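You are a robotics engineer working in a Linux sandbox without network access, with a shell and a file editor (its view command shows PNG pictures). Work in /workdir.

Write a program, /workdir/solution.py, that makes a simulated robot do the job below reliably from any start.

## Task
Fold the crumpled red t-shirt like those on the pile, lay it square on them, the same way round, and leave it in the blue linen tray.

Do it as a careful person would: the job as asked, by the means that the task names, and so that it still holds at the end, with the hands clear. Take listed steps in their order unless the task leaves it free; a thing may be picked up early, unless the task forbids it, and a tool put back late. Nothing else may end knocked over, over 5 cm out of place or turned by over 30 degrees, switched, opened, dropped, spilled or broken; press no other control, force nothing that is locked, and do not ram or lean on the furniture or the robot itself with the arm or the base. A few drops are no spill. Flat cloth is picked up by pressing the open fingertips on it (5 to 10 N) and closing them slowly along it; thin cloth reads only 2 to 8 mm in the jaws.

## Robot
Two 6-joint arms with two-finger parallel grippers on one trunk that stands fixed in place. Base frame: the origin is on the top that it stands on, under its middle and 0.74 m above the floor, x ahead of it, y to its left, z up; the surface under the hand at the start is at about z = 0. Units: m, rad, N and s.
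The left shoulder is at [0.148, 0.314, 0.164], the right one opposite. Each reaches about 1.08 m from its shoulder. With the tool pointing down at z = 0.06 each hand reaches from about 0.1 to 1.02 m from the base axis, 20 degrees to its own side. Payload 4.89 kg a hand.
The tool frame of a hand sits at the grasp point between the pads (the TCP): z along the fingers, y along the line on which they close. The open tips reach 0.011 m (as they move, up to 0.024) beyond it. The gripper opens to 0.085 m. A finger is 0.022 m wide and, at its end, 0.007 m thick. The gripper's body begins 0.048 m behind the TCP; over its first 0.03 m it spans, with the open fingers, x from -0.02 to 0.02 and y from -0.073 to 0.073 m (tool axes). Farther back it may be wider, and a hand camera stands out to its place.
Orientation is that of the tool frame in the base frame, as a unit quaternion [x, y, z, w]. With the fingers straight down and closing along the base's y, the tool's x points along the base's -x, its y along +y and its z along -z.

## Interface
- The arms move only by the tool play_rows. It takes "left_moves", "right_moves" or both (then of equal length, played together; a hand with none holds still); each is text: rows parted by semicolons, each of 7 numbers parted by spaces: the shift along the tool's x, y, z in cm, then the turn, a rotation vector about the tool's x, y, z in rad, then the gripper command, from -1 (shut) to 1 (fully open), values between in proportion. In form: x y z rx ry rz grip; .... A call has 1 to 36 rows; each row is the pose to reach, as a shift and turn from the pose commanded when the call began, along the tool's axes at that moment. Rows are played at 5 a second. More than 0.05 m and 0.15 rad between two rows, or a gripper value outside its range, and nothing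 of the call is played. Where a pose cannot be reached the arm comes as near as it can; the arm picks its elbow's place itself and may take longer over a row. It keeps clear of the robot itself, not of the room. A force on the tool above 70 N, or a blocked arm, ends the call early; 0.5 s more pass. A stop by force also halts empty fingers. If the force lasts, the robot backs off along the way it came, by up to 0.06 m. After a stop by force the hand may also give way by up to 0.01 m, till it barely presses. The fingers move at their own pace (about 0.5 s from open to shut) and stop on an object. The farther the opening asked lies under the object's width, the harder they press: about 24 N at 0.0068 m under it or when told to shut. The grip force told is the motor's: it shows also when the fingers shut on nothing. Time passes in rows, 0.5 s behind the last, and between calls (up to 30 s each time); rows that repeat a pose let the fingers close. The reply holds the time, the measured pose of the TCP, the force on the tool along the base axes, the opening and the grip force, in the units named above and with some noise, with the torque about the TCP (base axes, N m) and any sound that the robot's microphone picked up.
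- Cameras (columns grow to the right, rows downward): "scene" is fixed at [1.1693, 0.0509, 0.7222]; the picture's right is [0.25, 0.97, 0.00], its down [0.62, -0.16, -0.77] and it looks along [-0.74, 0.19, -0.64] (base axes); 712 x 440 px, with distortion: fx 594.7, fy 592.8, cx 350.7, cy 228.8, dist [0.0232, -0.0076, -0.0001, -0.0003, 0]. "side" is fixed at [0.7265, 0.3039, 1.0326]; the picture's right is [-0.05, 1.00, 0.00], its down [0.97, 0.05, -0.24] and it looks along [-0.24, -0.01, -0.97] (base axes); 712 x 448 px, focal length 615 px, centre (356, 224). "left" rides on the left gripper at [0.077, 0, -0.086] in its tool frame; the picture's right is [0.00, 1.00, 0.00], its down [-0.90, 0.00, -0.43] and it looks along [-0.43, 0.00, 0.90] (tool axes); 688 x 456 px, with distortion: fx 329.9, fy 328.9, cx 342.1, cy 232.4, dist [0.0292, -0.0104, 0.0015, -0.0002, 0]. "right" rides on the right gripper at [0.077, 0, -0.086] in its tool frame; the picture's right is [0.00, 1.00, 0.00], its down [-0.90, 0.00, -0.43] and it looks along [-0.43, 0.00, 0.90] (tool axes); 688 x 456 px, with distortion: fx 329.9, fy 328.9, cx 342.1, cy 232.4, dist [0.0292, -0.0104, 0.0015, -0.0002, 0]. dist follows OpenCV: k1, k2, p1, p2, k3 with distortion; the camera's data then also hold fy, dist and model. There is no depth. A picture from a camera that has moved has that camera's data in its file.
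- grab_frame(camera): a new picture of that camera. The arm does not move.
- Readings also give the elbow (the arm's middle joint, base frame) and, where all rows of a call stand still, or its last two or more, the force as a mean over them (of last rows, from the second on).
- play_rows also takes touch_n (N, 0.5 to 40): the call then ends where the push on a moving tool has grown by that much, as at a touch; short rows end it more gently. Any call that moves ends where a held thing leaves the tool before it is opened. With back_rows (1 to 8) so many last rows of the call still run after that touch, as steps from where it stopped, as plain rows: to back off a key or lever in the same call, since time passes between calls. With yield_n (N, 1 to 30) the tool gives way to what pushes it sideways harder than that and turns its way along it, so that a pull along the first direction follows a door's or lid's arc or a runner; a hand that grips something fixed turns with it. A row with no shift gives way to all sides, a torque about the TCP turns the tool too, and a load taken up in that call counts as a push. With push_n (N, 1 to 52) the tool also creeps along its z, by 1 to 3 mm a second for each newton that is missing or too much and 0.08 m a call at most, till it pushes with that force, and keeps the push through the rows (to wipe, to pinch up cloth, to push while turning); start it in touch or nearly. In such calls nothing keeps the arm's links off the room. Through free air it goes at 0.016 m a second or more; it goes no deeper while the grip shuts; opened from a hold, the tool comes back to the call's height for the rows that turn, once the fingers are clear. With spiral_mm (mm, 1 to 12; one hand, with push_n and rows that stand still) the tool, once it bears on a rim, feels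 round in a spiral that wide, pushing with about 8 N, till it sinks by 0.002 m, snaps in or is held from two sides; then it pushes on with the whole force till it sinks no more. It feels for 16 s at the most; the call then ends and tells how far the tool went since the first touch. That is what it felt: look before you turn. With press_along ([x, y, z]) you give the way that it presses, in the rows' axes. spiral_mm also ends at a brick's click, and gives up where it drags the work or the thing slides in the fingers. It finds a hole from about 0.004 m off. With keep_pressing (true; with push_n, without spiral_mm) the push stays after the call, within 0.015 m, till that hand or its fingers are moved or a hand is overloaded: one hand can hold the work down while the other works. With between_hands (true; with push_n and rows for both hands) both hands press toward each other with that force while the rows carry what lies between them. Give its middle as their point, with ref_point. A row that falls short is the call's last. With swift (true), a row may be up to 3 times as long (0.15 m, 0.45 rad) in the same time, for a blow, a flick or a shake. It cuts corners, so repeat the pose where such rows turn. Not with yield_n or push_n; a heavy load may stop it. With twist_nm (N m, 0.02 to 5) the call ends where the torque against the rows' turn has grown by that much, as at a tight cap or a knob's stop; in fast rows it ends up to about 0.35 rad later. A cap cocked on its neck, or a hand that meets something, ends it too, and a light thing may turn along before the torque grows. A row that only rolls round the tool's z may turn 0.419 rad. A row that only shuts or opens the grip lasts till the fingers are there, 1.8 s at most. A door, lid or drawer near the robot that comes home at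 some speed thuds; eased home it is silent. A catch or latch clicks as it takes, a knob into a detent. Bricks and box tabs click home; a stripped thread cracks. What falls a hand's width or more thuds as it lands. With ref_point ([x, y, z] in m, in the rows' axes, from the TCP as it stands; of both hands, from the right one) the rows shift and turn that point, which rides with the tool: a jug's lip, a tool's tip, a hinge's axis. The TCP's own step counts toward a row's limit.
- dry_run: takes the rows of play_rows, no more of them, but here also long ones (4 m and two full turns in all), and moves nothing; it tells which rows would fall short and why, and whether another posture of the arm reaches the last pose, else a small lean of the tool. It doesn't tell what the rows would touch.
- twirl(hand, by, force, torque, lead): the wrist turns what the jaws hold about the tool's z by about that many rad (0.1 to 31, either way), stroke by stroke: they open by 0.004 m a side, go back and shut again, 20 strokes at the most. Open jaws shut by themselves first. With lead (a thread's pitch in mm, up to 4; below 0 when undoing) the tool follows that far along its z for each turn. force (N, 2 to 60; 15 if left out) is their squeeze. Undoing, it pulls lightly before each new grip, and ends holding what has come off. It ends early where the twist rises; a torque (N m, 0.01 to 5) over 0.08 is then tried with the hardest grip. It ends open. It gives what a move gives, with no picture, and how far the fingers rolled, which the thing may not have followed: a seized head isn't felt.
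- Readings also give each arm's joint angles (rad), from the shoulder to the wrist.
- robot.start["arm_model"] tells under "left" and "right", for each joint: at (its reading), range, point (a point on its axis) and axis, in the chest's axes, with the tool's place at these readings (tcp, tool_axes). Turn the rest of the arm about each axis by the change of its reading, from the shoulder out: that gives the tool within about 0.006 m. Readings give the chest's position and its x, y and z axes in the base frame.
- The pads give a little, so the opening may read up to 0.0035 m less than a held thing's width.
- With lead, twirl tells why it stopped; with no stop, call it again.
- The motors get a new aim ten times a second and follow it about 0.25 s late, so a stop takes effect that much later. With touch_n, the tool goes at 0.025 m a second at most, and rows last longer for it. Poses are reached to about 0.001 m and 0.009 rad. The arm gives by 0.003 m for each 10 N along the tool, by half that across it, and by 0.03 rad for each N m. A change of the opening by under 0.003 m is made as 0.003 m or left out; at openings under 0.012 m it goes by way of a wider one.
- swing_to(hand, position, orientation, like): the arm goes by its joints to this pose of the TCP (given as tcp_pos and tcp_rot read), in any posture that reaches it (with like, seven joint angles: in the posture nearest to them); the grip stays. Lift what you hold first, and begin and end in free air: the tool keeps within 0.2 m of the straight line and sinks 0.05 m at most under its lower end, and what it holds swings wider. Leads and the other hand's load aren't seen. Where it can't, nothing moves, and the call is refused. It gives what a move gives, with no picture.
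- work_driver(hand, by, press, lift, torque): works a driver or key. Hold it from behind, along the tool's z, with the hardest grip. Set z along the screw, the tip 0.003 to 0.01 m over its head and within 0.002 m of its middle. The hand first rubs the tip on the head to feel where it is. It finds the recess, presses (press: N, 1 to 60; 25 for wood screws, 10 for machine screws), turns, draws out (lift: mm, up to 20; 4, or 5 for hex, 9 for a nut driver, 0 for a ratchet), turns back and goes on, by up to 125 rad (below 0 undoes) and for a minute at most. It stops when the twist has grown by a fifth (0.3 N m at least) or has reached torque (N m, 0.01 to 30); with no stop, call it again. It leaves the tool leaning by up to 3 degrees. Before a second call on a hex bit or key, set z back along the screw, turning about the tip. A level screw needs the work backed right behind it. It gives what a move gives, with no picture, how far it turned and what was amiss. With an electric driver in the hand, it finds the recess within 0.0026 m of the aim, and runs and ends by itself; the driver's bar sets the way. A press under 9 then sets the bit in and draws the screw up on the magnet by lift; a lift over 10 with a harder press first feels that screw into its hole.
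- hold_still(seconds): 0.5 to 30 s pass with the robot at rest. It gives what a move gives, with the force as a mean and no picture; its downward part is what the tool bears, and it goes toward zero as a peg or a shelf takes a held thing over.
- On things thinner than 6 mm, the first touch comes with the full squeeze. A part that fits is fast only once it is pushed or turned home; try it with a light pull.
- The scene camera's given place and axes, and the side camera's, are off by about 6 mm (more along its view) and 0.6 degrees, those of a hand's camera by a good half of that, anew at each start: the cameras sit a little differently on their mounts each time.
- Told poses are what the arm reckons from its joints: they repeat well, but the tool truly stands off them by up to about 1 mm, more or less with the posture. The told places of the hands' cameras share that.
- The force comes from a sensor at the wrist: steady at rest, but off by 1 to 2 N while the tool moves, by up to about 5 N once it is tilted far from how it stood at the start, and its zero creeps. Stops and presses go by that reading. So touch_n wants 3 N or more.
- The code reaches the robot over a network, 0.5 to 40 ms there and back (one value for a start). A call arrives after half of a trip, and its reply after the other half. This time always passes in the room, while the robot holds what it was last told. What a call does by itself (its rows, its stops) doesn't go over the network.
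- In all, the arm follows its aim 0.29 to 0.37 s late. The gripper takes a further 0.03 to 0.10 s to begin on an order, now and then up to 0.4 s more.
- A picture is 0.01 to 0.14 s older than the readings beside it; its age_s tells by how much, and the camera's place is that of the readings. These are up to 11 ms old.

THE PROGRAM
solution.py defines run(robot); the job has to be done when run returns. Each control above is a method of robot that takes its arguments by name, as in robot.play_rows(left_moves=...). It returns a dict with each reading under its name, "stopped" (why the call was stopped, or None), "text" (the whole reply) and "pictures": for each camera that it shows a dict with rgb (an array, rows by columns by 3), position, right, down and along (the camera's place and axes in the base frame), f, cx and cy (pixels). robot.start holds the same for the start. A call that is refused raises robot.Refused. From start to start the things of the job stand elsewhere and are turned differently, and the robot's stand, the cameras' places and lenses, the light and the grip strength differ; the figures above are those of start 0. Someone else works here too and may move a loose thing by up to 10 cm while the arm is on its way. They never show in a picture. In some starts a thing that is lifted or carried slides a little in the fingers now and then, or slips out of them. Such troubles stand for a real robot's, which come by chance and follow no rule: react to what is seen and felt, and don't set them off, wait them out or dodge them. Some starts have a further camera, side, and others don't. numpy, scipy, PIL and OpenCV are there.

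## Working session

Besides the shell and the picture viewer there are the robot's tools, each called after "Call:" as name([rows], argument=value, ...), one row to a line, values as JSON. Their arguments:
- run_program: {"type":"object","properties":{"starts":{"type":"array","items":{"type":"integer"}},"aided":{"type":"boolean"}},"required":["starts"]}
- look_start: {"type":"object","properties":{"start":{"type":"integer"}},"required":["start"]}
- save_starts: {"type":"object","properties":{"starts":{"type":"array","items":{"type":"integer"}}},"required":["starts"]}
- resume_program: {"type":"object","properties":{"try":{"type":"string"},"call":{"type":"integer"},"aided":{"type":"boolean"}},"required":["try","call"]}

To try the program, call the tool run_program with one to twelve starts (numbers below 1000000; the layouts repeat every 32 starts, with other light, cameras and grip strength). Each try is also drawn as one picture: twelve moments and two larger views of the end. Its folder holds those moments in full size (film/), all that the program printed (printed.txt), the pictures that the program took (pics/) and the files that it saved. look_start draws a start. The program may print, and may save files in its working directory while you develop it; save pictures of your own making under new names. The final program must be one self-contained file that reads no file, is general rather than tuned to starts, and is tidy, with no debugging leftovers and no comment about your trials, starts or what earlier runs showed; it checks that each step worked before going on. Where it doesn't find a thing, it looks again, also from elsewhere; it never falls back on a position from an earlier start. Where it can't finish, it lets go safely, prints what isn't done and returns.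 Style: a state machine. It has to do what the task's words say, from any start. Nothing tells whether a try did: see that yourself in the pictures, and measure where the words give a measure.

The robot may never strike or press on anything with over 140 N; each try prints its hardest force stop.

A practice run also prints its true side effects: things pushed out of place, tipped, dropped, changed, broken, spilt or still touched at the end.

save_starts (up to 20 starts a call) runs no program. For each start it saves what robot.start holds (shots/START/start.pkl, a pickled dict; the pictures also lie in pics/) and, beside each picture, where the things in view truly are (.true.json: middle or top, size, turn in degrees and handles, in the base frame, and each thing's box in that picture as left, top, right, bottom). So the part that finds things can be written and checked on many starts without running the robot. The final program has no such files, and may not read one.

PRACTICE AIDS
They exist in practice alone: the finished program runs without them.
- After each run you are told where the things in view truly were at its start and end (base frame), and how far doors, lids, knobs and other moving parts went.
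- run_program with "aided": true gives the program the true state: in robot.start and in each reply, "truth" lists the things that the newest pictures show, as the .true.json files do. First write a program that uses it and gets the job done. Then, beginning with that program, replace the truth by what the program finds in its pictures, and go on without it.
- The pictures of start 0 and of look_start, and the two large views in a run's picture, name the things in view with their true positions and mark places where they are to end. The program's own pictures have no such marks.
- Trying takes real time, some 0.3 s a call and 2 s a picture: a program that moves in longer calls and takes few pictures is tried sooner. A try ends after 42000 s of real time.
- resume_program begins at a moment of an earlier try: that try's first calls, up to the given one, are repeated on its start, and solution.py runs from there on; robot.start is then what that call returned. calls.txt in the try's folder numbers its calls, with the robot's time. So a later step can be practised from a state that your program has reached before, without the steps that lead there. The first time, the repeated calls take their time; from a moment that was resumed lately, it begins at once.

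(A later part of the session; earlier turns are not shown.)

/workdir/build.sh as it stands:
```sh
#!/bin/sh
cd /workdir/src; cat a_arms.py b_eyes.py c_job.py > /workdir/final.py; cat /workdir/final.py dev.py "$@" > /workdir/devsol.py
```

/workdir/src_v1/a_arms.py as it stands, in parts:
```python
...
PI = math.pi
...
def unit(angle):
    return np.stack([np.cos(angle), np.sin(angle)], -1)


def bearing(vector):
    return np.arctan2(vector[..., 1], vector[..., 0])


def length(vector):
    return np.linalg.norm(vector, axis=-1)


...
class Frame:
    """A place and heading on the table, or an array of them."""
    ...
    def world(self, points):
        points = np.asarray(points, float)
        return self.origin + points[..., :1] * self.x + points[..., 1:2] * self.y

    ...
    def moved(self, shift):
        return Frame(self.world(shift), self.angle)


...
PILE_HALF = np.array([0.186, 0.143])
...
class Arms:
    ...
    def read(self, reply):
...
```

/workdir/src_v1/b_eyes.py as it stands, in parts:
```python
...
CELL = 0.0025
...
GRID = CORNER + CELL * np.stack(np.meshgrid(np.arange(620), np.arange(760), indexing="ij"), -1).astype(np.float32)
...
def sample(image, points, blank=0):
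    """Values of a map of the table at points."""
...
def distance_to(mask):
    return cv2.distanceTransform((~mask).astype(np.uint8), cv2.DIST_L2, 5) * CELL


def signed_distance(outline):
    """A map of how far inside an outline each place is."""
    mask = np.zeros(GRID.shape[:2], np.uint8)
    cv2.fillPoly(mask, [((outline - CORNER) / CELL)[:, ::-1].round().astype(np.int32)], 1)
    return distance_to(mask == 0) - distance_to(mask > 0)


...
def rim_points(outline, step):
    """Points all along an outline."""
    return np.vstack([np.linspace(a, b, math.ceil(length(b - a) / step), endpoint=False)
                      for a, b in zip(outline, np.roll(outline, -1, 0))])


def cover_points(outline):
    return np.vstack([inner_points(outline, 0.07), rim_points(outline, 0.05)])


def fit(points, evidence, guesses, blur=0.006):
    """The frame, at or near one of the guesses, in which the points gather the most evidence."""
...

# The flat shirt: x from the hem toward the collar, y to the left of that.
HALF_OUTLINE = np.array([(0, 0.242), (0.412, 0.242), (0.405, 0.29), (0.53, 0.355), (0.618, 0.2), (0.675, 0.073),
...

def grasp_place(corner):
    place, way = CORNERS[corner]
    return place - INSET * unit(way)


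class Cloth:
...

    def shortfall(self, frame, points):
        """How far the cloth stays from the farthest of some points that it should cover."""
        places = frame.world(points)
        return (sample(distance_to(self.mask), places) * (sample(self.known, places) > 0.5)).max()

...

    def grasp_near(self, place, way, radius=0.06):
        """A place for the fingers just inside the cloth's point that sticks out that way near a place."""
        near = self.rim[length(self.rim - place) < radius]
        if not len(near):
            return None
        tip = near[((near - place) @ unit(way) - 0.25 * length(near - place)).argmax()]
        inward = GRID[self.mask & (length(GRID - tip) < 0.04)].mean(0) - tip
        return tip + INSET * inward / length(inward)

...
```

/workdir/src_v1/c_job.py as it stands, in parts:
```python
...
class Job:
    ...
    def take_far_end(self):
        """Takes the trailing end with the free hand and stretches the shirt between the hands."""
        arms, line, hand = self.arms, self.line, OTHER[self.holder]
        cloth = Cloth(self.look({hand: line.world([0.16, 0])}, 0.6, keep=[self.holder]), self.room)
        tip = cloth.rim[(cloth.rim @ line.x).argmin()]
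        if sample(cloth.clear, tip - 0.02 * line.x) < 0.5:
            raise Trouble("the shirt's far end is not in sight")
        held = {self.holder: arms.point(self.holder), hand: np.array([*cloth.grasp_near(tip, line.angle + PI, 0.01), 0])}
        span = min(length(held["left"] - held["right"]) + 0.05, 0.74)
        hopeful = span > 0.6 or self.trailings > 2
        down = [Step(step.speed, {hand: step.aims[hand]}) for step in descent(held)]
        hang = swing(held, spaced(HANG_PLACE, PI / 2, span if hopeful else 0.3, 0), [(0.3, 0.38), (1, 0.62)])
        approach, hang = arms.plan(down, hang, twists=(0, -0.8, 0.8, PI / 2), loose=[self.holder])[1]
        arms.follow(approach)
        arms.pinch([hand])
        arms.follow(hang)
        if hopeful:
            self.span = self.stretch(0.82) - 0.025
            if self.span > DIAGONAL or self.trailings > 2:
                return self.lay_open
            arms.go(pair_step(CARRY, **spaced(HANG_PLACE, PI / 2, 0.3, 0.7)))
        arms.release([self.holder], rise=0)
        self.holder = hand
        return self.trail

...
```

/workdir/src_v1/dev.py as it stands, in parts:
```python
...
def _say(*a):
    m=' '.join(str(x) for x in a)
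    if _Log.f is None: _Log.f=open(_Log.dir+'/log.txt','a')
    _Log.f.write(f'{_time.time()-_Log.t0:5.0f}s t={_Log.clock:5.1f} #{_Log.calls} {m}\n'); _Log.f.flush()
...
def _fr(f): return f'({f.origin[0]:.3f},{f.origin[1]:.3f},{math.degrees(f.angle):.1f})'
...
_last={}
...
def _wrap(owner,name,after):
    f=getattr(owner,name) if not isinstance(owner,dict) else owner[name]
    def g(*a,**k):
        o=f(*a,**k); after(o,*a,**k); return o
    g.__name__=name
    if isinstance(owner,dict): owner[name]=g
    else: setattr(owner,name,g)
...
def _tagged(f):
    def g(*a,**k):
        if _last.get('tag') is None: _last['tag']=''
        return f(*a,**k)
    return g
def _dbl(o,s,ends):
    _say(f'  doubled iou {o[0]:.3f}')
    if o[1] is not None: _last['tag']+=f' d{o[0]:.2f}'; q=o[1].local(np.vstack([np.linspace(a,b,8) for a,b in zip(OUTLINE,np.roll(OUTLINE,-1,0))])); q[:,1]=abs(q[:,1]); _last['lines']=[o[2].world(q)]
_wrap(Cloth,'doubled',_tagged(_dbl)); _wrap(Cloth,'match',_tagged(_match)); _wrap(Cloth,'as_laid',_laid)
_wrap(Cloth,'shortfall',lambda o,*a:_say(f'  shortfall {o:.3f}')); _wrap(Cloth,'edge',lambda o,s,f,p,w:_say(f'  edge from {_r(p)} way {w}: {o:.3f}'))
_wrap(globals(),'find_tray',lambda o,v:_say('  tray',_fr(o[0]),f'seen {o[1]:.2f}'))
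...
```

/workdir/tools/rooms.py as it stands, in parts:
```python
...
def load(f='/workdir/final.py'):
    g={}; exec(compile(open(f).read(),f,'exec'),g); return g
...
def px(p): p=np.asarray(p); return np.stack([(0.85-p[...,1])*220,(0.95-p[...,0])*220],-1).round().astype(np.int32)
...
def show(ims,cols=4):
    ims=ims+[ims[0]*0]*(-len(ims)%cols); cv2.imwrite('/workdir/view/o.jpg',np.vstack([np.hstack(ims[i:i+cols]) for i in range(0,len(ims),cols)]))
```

View /workdir/runs/008_start7/film.png

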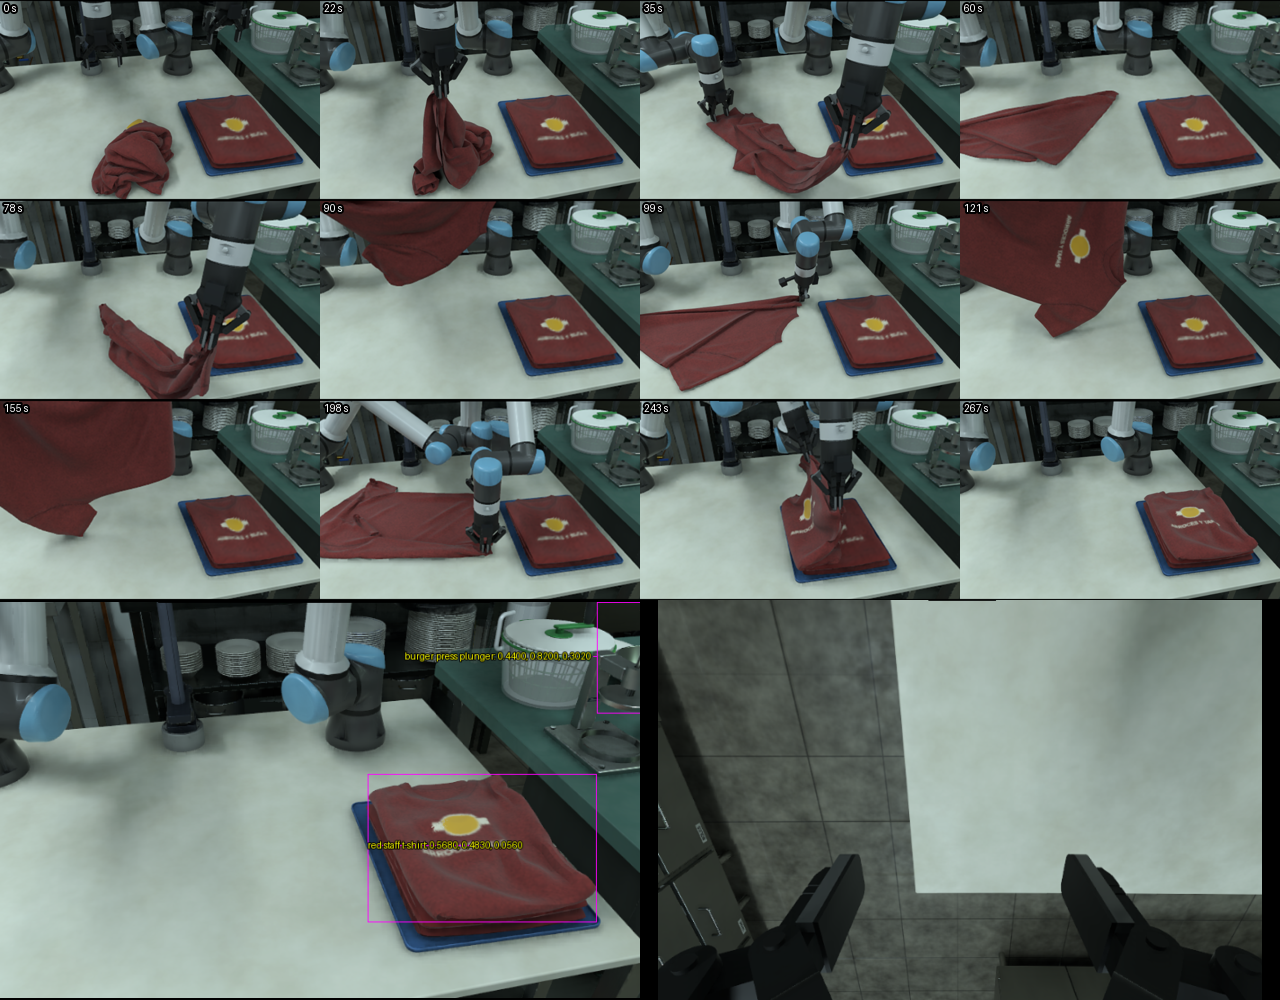

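```bash
cd /workdir && for d in runs/008_start{1,22} runs/006_start{4,13,1,22} runs/007_start*; do echo == $d; awk '/STATE (fetch_tray|make_room|finish)/{p=1} /STATE (drape|assess|recover)/{p=0} p' $d/log.txt | grep -v "truth\|STATE" | cut -c8-100 | sed 's/| \[0.4[01].*//' | head -22; done 2>/dev/null | head -70; cat tools/replay.py; sed -n 1,30p sim/cloth.py
```

```text
== runs/008_start1
t=160.4 #74   play  | [0.582, 0.598, 0.52] F[0.2, -0.8, 0.0] g0.0851 
t=160.4 #75   tray (0.581,0.541,179.8) seen 1.00
t=162.6 #76   play  | [0.602, 0.699, 0.085] F[-0.3, -0.4, 0.2] g0.0851 
t=166.0 #77   play touch_n | [0.601, 0.712, 0.025] F[0.0, -1.2, 0.0] g0.0851 
t=167.5 #78   play  | [0.601, 0.671, 0.138] F[0.1, -0.3, -0.7] g0.0851 
t=169.0 #79   play  | [0.581, 0.596, 0.518] F[0.4, -0.7, 0.0] g0.0851 
t=169.0 #80   tray (0.581,0.541,-0.0) seen 1.00
t=171.2 #81   play  | [0.598, 0.694, 0.084] F[-0.1, -0.7, 0.0] g0.0851 
t=174.6 #82   play touch_n | [0.601, 0.712, 0.025] F[-0.2, -1.0, 0.7] g0.0851 
t=176.3 #83   play  | [0.6, 0.671, 0.138] F[0.0, -0.4, -0.7] g0.0851 
t=177.8 #84   play  | [0.582, 0.597, 0.52] F[0.0, -0.8, 0.1] g0.0851 
t=177.8 #85   tray (0.580,0.539,-0.0) seen 1.00
t=179.9 #86   play  | [0.6, 0.694, 0.084] F[-0.2, -0.6, 0.1] g0.0851 
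t=183.4 #87   play touch_n | [0.6, 0.711, 0.024] F[0.2, -0.4, 0.3] g0.0851 
t=184.9 #88   play  | [0.6, 0.67, 0.137] F[-0.1, -0.3, -0.6] g0.0851 
t=187.2 #89   play  | [0.581, 0.595, 0.519] F[0.0, -0.6, 0.2] g0.0851 
t=187.2 #90   tray (0.581,0.541,-0.1) seen 1.00
t=189.4 #91   play  | [0.603, 0.699, 0.086] F[0.1, -0.3, 0.0] g0.0851 
t=192.9 #92   play touch_n | [0.601, 0.713, 0.025] F[0.3, -0.1, 0.1] g0.0851 
t=194.3 #93   play  | [0.6, 0.671, 0.138] F[0.1, -0.1, -0.6] g0.0851 
t=195.9 #94   play  | [0.58, 0.597, 0.52] F[0.2, -1.2, 0.2] g0.0851 
t=195.9 #95   tray (0.580,0.541,180.0) seen 1.00
== runs/008_start22
t=163.7 #74   play  | [0.609, 0.439, 0.518] F[0.0, -0.2, 0.2] g0.0852 
t=163.7 #75   tray (0.608,0.384,181.7) seen 1.00
t=165.8 #76   play  | [0.621, 0.542, 0.085] F[-0.3, 1.3, -0.4] g0.0852 
t=169.3 #77   play touch_n | [0.623, 0.558, 0.016] F[-0.6, 0.1, 0.0] g0.0852 
t=171.6 #78   play  | [0.625, 0.476, 0.2] F[-0.6, 1.4, -1.5] g0.0852 
t=173.2 #79   play  | [0.61, 0.38, 0.52] F[-0.1, -0.5, -0.5] g0.0852 
t=173.2 #80   tray (0.608,0.329,1.1) seen 1.00
t=173.2 #80   pile (0.615,0.329,2.5)
t=197.4 #90   play  | [0.608, 0.386, 0.519] F[-0.1, -0.1, -0.4] g0.0852 | [0.4, -0.42, 0.446]
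t=197.4 #91   tray (0.608,0.327,0.0) seen 1.00
t=199.5 #92   play  | [0.609, 0.138, 0.086] F[-0.2, -0.2, -0.5] g0.0852 
t=203.1 #93   play touch_n | [0.609, 0.146, 0.014] F[0.0, 0.4, -0.1] g0.0852 | [0.399, -0.42,
t=205.3 #94   play  | [0.608, 0.163, 0.201] F[-0.4, 1.0, -0.9] g0.0852 | [0.4, -0.419, 0.446]
t=206.9 #95   play  | [0.61, 0.44, 0.518] F[0.1, -1.2, -0.4] g0.0852 | [0.4, -0.42, 0.447] F[
t=206.9 #96   tray (0.610,0.370,-1.1) seen 1.00
t=209.2 #97   play  
t=209.2 #97 END
== runs/006_start4
t=  4.1 #5 END
== runs/006_start13
t=  4.4 #5 END
== runs/006_start1
t=  4.6 #5 END
== runs/006_start22
t=  4.2 #5 END
== runs/007_start0
== runs/007_start1
== runs/007_start13
== runs/007_start22
import sys,pickle,numpy as np,math
from scipy.spatial.transform import Rotation as R
sys.path.insert(0,'/workdir/tools'); from rooms import load
np.set_printoptions(precision=3,suppress=True,linewidth=200)
H=('left','right')
class Stub:
    class Refused(Exception): pass
    def __init__(s,g,S,st,taut):
        s.g=g; s.taut=taut; s.start=pickle.load(open(f'/workdir/shots/{st%32}/start.pkl','rb')); s.calls=[]
        s.R={h:g['attitude'](S['pose'][h][None])[0] for h in H}; s.p={h:S['at'][3*k:3*k+3] for k,h in enumerate(H)}; s.gr={h:S['pose'][h][6] for h in H}; s.start.update(s.reply())
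    def reply(s,stop=None):
        o=dict(stopped=stop,text='')
        for h in H: o[h+'_tcp_pos']=s.p[h].tolist(); o[h+'_tcp_rot']=s.R[h].as_quat().tolist(); o[h+'_finger_gap']=max(0.003,(s.gr[h]+1)*0.0425); o[h+'_force']=[0,0,0]
        return o
    def play_rows(s,**k):
        P={};Q={}
        for h in H:
            if h+'_moves' in k:
                r=np.array([[float(x) for x in l.split()] for l in k[h+'_moves'].split(';')]); P[h]=s.p[h]+s.R[h].apply(r[:,:3]/100); Q[h]=s.R[h]*R.from_rotvec(r[:,3:6]); s.gr[h]=r[-1,6]
        n=-1; stop=None
        if 'touch_n' in k and len(P)==2:
            d=np.linalg.norm(P['left']-P['right'],axis=1)
            if d.max()>s.taut: n=int(np.argmax(d>s.taut)); stop='touch'
        s.calls.append((P,Q,k))
        for h in P: s.p[h]=P[h][n]; s.R[h]=Q[h][n]
        return s.reply(stop)
def restore(g,f,st,taut=9):
    S=pickle.load(open(f,'rb')); r=Stub(g,S,st,taut); job=g['Job'](r)
    F=lambda v:g['Frame'](*v[1:]) if isinstance(v,tuple) and v[:1]==('F',) else v
    job.__dict__.update({k:F(v) for k,v in S['job'].items()}); job.room.__dict__.update({k:F(v) for k,v in S['room'].items()})
    job.arms.pose=S['pose']; job.arms.holding=S['holding']; job.arms.read(r.start)
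    if S['cloth']: job.cloth=g['Cloth'].__new__(g['Cloth']); job.cloth.__dict__.update(S['cloth']); job.cloth.evidence=1.0*job.cloth.mask-job.cloth.clear
    return job,r,S
if __name__=='__main__':
    g=load(); ns={}; exec(open('/workdir/exp/base.py').read(),ns)
    job,r,S=restore(g,sys.argv[1],int(sys.argv[2]),float(sys.argv[3])); getattr(job,S['state'])()
    P,Q,k=r.calls[int(sys.argv[4])]; print([a for a in k if 'moves' not in a])
    for i in range(len(P['left'])):
        t={h:P[h][i]+Q[h][i].apply([0,0,0.022]) for h in H}; q={h:ns['arm'](h,P[h][i],Q[h][i])[2] for h in H}
        print(i+1,P['left'][i],P['right'][i],f"{np.linalg.norm(t['left']-t['right']):.3f}",' | '.join(' '.join(f'{v:5.2f}' for v in q[h].values()) for h in H))
    print(list(q['left']))
import numpy as np, cv2
from scipy.spatial import Delaunay
import jit
HALF=[(0.242,0),(0.242,0.412),(0.29,0.405),(0.355,0.53),(0.2,0.618),(0.073,0.675),(0.04,0.663)]
OUT=np.array(HALF+[(-x,y) for x,y in HALF[::-1]])
def mesh(h=0.023):
    B=[]; key=[]
    for a,b in zip(OUT,np.roll(OUT,-1,0)):
        n=max(1,round(np.linalg.norm(b-a)/h)); key.append(len(B)); B+=[a+(b-a)*k/n for k in range(n)]
    c=(OUT*1000).astype(np.float32); ins=lambda p:cv2.pointPolygonTest(c,(float(p[0]*1000),float(p[1]*1000)),True)/1000
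    rg=np.random.default_rng(0); I=[]
    for j,y in enumerate(np.arange(h*0.866,0.7,h*0.866)):
        for x in np.arange(-20,20)*h+(j%2)*h/2:
            if ins((x,y))>0.5*h: I.append(np.array([x,y])+rg.normal(0,h*0.07,2))
    U=np.array(B+I); t=Delaunay(U).simplices
    cr=lambda t:(U[t[:,1],0]-U[t[:,0],0])*(U[t[:,2],1]-U[t[:,0],1])-(U[t[:,1],1]-U[t[:,0],1])*(U[t[:,2],0]-U[t[:,0],0])
    t=t[[ins(U[k].mean(0))>0.002 for k in t]]; f=cr(t)<0; t[f]=t[f][:,::-1]
    return U,t,key,len(B)
UV,tri,KEY,NBND=mesh(); N=len(UV); NT=len(tri)
ed={}
for t in tri:
    for k in range(3): ed.setdefault(tuple(sorted((t[k],t[(k+1)%3]))),[]).append(t[(k+2)%3])
el=list(ed); np.random.default_rng(1).shuffle(el); el=[tuple(e) for e in el]
f4=lambda *s:np.zeros(s,'f4'); i4=lambda *s:np.zeros(s,'i4')
TR=tri.astype('i4').copy(); E=np.array(el,'i4'); NE=len(E); EL=np.linalg.norm(UV[E[:,0]]-UV[E[:,1]],axis=1).astype('f4')
BI=np.array([[*e,*ed[e]] for e in el if len(ed[e])==2],'i4'); NB=len(BI); BK=f4(NB,4)
for k,q in enumerate(BI):
    w=np.linalg.svd(np.c_[UV[q],np.ones(4)].T)[2][-1]; BK[k]=w/np.linalg.norm(w)
U4=f4(N,4); U4[:,:2]=UV
X=f4(N,4); D=f4(N,4); V=f4(N,4); W=np.ones(N,'f4'); XR=f4(N,4); NRM=f4(N,4)
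```

```bash
cd /workdir && cat sim/world.py | cut -c1-260 | sed -n 1,204p | grep -n "def \|PAR\|verdict" ; sed -n '/def verdict/,/^    def /p' sim/world.py | cut -c1-260; grep -n "PAR" sim/cloth.py | head; ls sim/heaps | head -3
```

```text
9:def texture(front):
18:def boxtris(c,ax,h,n=1):
27:def axes(a): return np.array([[math.cos(a),math.sin(a),0],[-math.sin(a),math.cos(a),0],[0,0,1]])
30:    def __init__(s,st,out=None,slip=0.0):
51:    def crumple(s,at):
56:        d=C.PAR[2]; C.PAR[2]=5
63:        X[:,:2]+=np.array(at[:2])-(X[:,:2].min(0)+X[:,:2].max(0))/2; C.PAR[2]=d; CNT[3]=n; BOX[0]=keep; CYL[:]=cy; V[:]=0
66:    def note(s,m):
68:    def render(s,pos,M,f,cx,cy,shape,own=None):
88:    def picture(s,c):
95:    def film(s,tag=''):
100:    def top(s,c=None,f=560):
104:    def grab_frame(s,camera):
107:    def reply(s,stop,text=''):
112:    def ground(s,p):
116:    def drop(s,h):
118:    def shove(s):
130:    def tick(s,ms=20):
153:    def check(s,h,p,R):
165:    def hold_still(s,seconds):
168:    def play_rows(s,left_moves=None,right_moves=None,swift=False,touch_n=None,push_n=None,**kw):
193:    def verdict(s):
202:    def save(s,name,cols=5):
    def verdict(s):
        q=(X[:,:3]-s.pile)@s.pa.T; lo,hi=q.min(0),q.max(0); e=np.r_[-0.186-lo[0],hi[0]-0.186,-0.143-lo[1],hi[1]-0.143]*100
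        m=np.zeros((500,500),np.uint8)
        for t in (q[tri,:2]*500+250).round().astype('i4'): cv2.fillConvexPoly(m,t,1)
        fill=m.sum()/250000/np.prod((hi-lo)[:2]); neck=q[np.argmin(np.linalg.norm(UV-[0,0.66],axis=1))]
        d=np.argmin(np.linalg.norm(UV[tri].mean(1)-[0,0.49],axis=1)); up=np.cross(q[tri[d,1]]-q[tri[d,0]],q[tri[d,2]]-q[tri[d,0]])[2]>0
        ok=np.abs(e).max()<2.5 and abs(e[0]+e[1])<2.5 and abs(e[2]+e[3])<2.5 and fill>0.87 and up and neck[0]<-0.14 and abs(neck[1])<0.03 and hi[2]<0.1
        ok=ok and np.linalg.norm(s.pile-s.home)<0.05
        return ok,f"tray {np.linalg.norm(s.pile-s.home):.3f} edges(near far right left) {e.round(1)} fill {fill:.2f} neck {neck.round(3)} up {up} top {hi[2]:.3f}"
    def save(s,name,cols=5):
33:BOX=f4(8,4,4); CYL=f4(4,4); PAR=f4(16)
36:PAR[:7]=[0.55,0.5,1.0,2.5,1500,0.003,0.002]   # mu table, mu cloth, drag, normal drag, bending, bend damping
112:    kb=PAR[4]*DT*DT; kd=PAR[4]*PAR[5]*DT*DT
114:        v=V[i]; vn=dot(v,NRM[i]); v=v-(v*PAR[2]+NRM[i]*(vn*PAR[3]*(1+abs(vn))))*DT; D[i]=(v+vec(0,0,-9.81*DT))*DT
124:        if s<0: s=s*PAR[6]
134:            t=dd-n*dn; l=sqrt(dot(t,t))+1e-12; r=(n*pen-t*min(1.0,PAR[1]*pen/l))/(dot(w,w)+w.w*w.w)
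149:                                touch(i,n,TH*0.5-m,PAR[0])
0.npy
1.npy
13.npy
```

```bash
cd /workdir && python3 - <<'E'
import re
p='src/b_eyes.py'; s=open(p).read()
a=s.index('# The flat shirt: x from'); b=s.index('def grasp_place')
s=s[:a]+'''def symmetric(half):
    return np.vstack([half, np.flip(half, 0) * [1, -1]])


# The flat shirt: x from the hem toward the collar, y to the left of that.
HALF_OUTLINE = np.array([(0, 0.233), (0.406, 0.24), (0.387, 0.292), (0.503, 0.375), (0.603, 0.208), (0.65, 0.075),
                         (0.632, 0.03)])
OUTLINE = symmetric(HALF_OUTLINE)
COVER = cover_points(OUTLINE)
INSIDE = signed_distance(OUTLINE)
SHIRT_LENGTH, SHOULDER = OUTLINE[:, 0].max(), 0.625
SIDE_FOLD = PILE_HALF[1]
STRIP = symmetric(np.vstack([[(0, SIDE_FOLD), (SHOULDER, SIDE_FOLD)], HALF_OUTLINE[-2:]]))
PILE_OUTLINE = symmetric(np.array([PILE_HALF, (-0.15, 0.143), (-0.186, 0.073), (-0.172, 0.03)]))
# The hem's corners and the sleeves' tips, by kind and side: the place and the way that it points.
CORNERS = {(kind, side): (HALF_OUTLINE[k] * [1, side], side * way) for side in (1, -1)
           for kind, k, way in [("hem", 0, 0.75 * PI), ("sleeve", 3, 0.435 * PI)]}
PRINT = np.array([0.465, 0.0])
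INSET = 0.02
HOLDS = [place - INSET * unit(bearing(place - COVER.mean(0))) for place in rim_points(OUTLINE, 0.035)]


'''+s[b:]
a=s.index('    def shortfall'); b=s.index('    def grasp_near')
s=s[:a]+'''    def align(self, frame, points):
        """The frame near a given one that puts points on the cloth's rim, and how far they then are from it."""
        distance = np.abs(distance_to(self.mask) - distance_to(~self.mask))
        middle = points.mean(0)
        frame = fit(points - middle, np.exp(-distance / 0.012) * self.known, [frame.moved(middle)], CELL).moved(-middle)
        places = frame.world(points)
        return frame, np.where(sample(self.known, places) > 0.5, sample(distance, places), np.nan)

    def doubled(self, ends):
        """Fits a shirt that is doubled along a line near the ends that it was held by.

        Returns the intersection over union, that line's frame on the flat shirt and on the table, and
        how much of each layer is gathered in pleats along it.
        """
        line = Frame(ends.mean(0), bearing(ends[1] - ends[0]))
        line = Frame(line.origin, line.angle + PI * (line.local(self.centre)[1] < 0))
        points = GRID[::5, ::5][(self.mask | self.clear & (distance_to(self.mask) < 0.2))[::5, ::5]]
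        mask = sample(self.mask, points) > 0.5

        def frames(held, change):
            return (Frame(held.world([0, change[0]]), held.angle + change[1]),
                    Frame(line.world(change[2:4]), line.angle + change[4]), abs(change[5]))

        def misfit(change, held):
            held, fold, pleats = frames(held, change)
            local = fold.local(points)
            depth = np.maximum(*(sample(INSIDE, held.world((local + [0, pleats]) * [1, flip]), -1) for flip in (1, -1)))
            cover = np.clip(0.5 + np.minimum(depth, local[:, 1]) / 0.03, 0, 1)
            return (3 * np.sum((change * [1, 0.3, 1, 0.5, 0.3, 0.7]) ** 2)
                    - cover[mask].sum() / (mask.sum() + cover[~mask].sum()))

        start, span = np.array([0, 0, 0, -0.02, 0, 0.05]), min(length(ends[1] - ends[0]), 0.75)
        holds = [Frame((p + q) / 2, bearing(q - p)) for p, q in itertools.permutations(HOLDS, 2)
                 if p[1] > 0 and abs(length(q - p) - span) < 0.035]
        simplex = start + np.diag([0.03, 0.08, 0.03, 0.03, 0.08, 0.04, 0])[:, :6]
        fits = [(minimize(misfit, start, (held,), "Nelder-Mead", options=dict(initial_simplex=simplex, maxfev=170)), held)
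                for held in sorted(holds, key=lambda held: misfit(start, held))[:8]]
        if not fits:
            return 0, None, None, 0
        best, held = min(fits, key=lambda pair: pair[0].fun)
        return (-best.fun, *frames(held, best.x))

    def as_laid(self, ends):
        """Places for the fingers on the corners that lie open after the shirt was laid down doubled."""
        likeness, held, fold, pleats = self.doubled(ends)
        if likeness < 0.72:
            return {}
        mirror = int(np.sign(held.local(PRINT)[1]))
        grasps = {}
        for (kind, side), (place, way) in CORNERS.items():
            x, y = held.local(place)
            point = fold.world([x, max(abs(y) - pleats, 0)])
            if length(ends - point).min() < 0.1:
                end = ends[length(ends - point).argmin()]
                grasps[kind, side * mirror] = self.grasp_near(end, bearing(end - ends.mean(0)), 0.09)
            elif sample(INSIDE, held.world([x, -y]), -1) < -0.01:
                grasps[kind, side * mirror] = self.grasp_near(point, fold.angle + np.sign(y) * (way - held.angle))
        return grasps

'''+s[b:]
open(p,'w').write(s)
p='src/dev.py'; s=open(p).read()
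s=s.replace("q[:,1]=abs(q[:,1]);","q[:,1]=np.maximum(abs(q[:,1])-o[3],0);").replace("_say(f'  doubled iou {o[0]:.3f}')","_say(f'  doubled iou {o[0]:.3f} pleats {o[3]:.3f}')")
s=s.replace("_wrap(Cloth,'shortfall',lambda o,*a:_say(f'  shortfall {o:.3f}')); ","_wrap(Cloth,'align',_tagged(lambda o,s,f,p:(_last['lines'].append(o[0].world(p)),_say(f'  align {_fr(o[0])} mm',np.nan_to_num(o[1]*1000,nan=-1).round().astype(int).tolist())))); ")
open(p,'w').write(s)
E
./build.sh; cat > tools/dbl.py <<'E'
import sys,glob,re; sys.path.insert(0,'/workdir/tools'); from replay import *; import cv2,time
g=load(); ims=[]
for d in sys.argv[1:]:
    fs=sorted(glob.glob(d+'/s*.pkl'))
    for f0,f1,f2 in zip(fs,fs[1:],fs[2:]):
        if 'lay_open' in f0 and 'assess' in f1:
            S1=pickle.load(open(f1,'rb')); S2=pickle.load(open(f2,'rb')); c=g['Cloth'].__new__(g['Cloth']); c.__dict__.update(S2['cloth']); c.evidence=1.0*c.mask-c.clear
            ends=S1['job']['laid']; t=time.time(); o=c.doubled(ends); t=time.time()-t; gr=c.as_laid(ends)
            L=open(d+'/log.txt').read(); n=S1['calls']; own=[eval(m.group(2)) for m in re.finditer(r'#(\d+) +truth.* own (\[.*\]) top',L) if int(m.group(1))>n][0]
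            im=np.dstack([c.mask*90,c.mask*90,c.mask*200+c.print*55]).astype(np.uint8); px=lambda p:((np.asarray(p)[...,:2]-g['CORNER'])/g['CELL'])[...,::-1].round().astype(np.int32)
            O=g['OUTLINE']; q=o[1].local(np.vstack([np.linspace(a,b,8) for a,b in zip(O,np.roll(O,-1,0))])); q[:,1]=np.maximum(abs(q[:,1])-o[3],0); cv2.polylines(im,[px(o[2].world(q))],True,(255,255,0),1)
            for k,p in enumerate(own): cv2.circle(im,tuple(map(int,px(p))),5,(0,255,255) if k<2 else (255,0,255),1)
            for k,p in gr.items():
                if p is not None: cv2.circle(im,tuple(map(int,px(p))),3,(0,255,255) if k[0]=='hem' else (255,0,255),-1)
            im=np.ascontiguousarray(im[::-1,::-1][110:480,230:650]); cv2.putText(im,f'{d[-11:]} {o[0]:.2f} p{o[3]:.3f} {t:.1f}s',(4,16),0,0.5,(255,255,255),1); ims.append(im); print(d,round(o[0],2),list(gr),c.face_up)
from rooms import show; show(ims,3)
E
rm -f view/o.jpg; python3 tools/dbl.py runs/008_* runs/007_*
```

```text
runs/008_start0 0.79 [('hem', 1), ('sleeve', 1), ('sleeve', -1)] False
runs/008_start0 0.91 [('hem', 1), ('sleeve', 1), ('sleeve', -1)] True
runs/008_start1 0.89 [('hem', 1), ('sleeve', 1), ('sleeve', -1)] True
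runs/008_start22 0.89 [('hem', 1), ('sleeve', 1), ('sleeve', -1)] True
runs/008_start7 0.87 [('hem', 1), ('sleeve', 1), ('hem', -1), ('sleeve', -1)] False
runs/008_start7 0.89 [('sleeve', 1), ('hem', -1), ('sleeve', -1)] FalseTraceback (most recent call last):
  File "/workdir/tools/dbl.py", line 10, in <module>
    im=np.dstack([c.mask*90,c.mask*90,c.mask*200+c.print*55]).astype(np.uint8); px=lambda p:((np.asarray(p)[...,:2]-g['CORNER'])/g['CELL'])[...,::-1].round().astype(np.int32)
                                                 ^^^^^^^
AttributeError: 'Cloth' object has no attribute 'print'
```

View /workdir/view/o.jpg

```text
The path /workdir/view/o.jpg does not exist. Please provide a valid path.
```

```bash
cd /workdir && rm -f view/o.jpg; python3 tools/dbl.py runs/008_* >/dev/null
```

```text
(no output)
```

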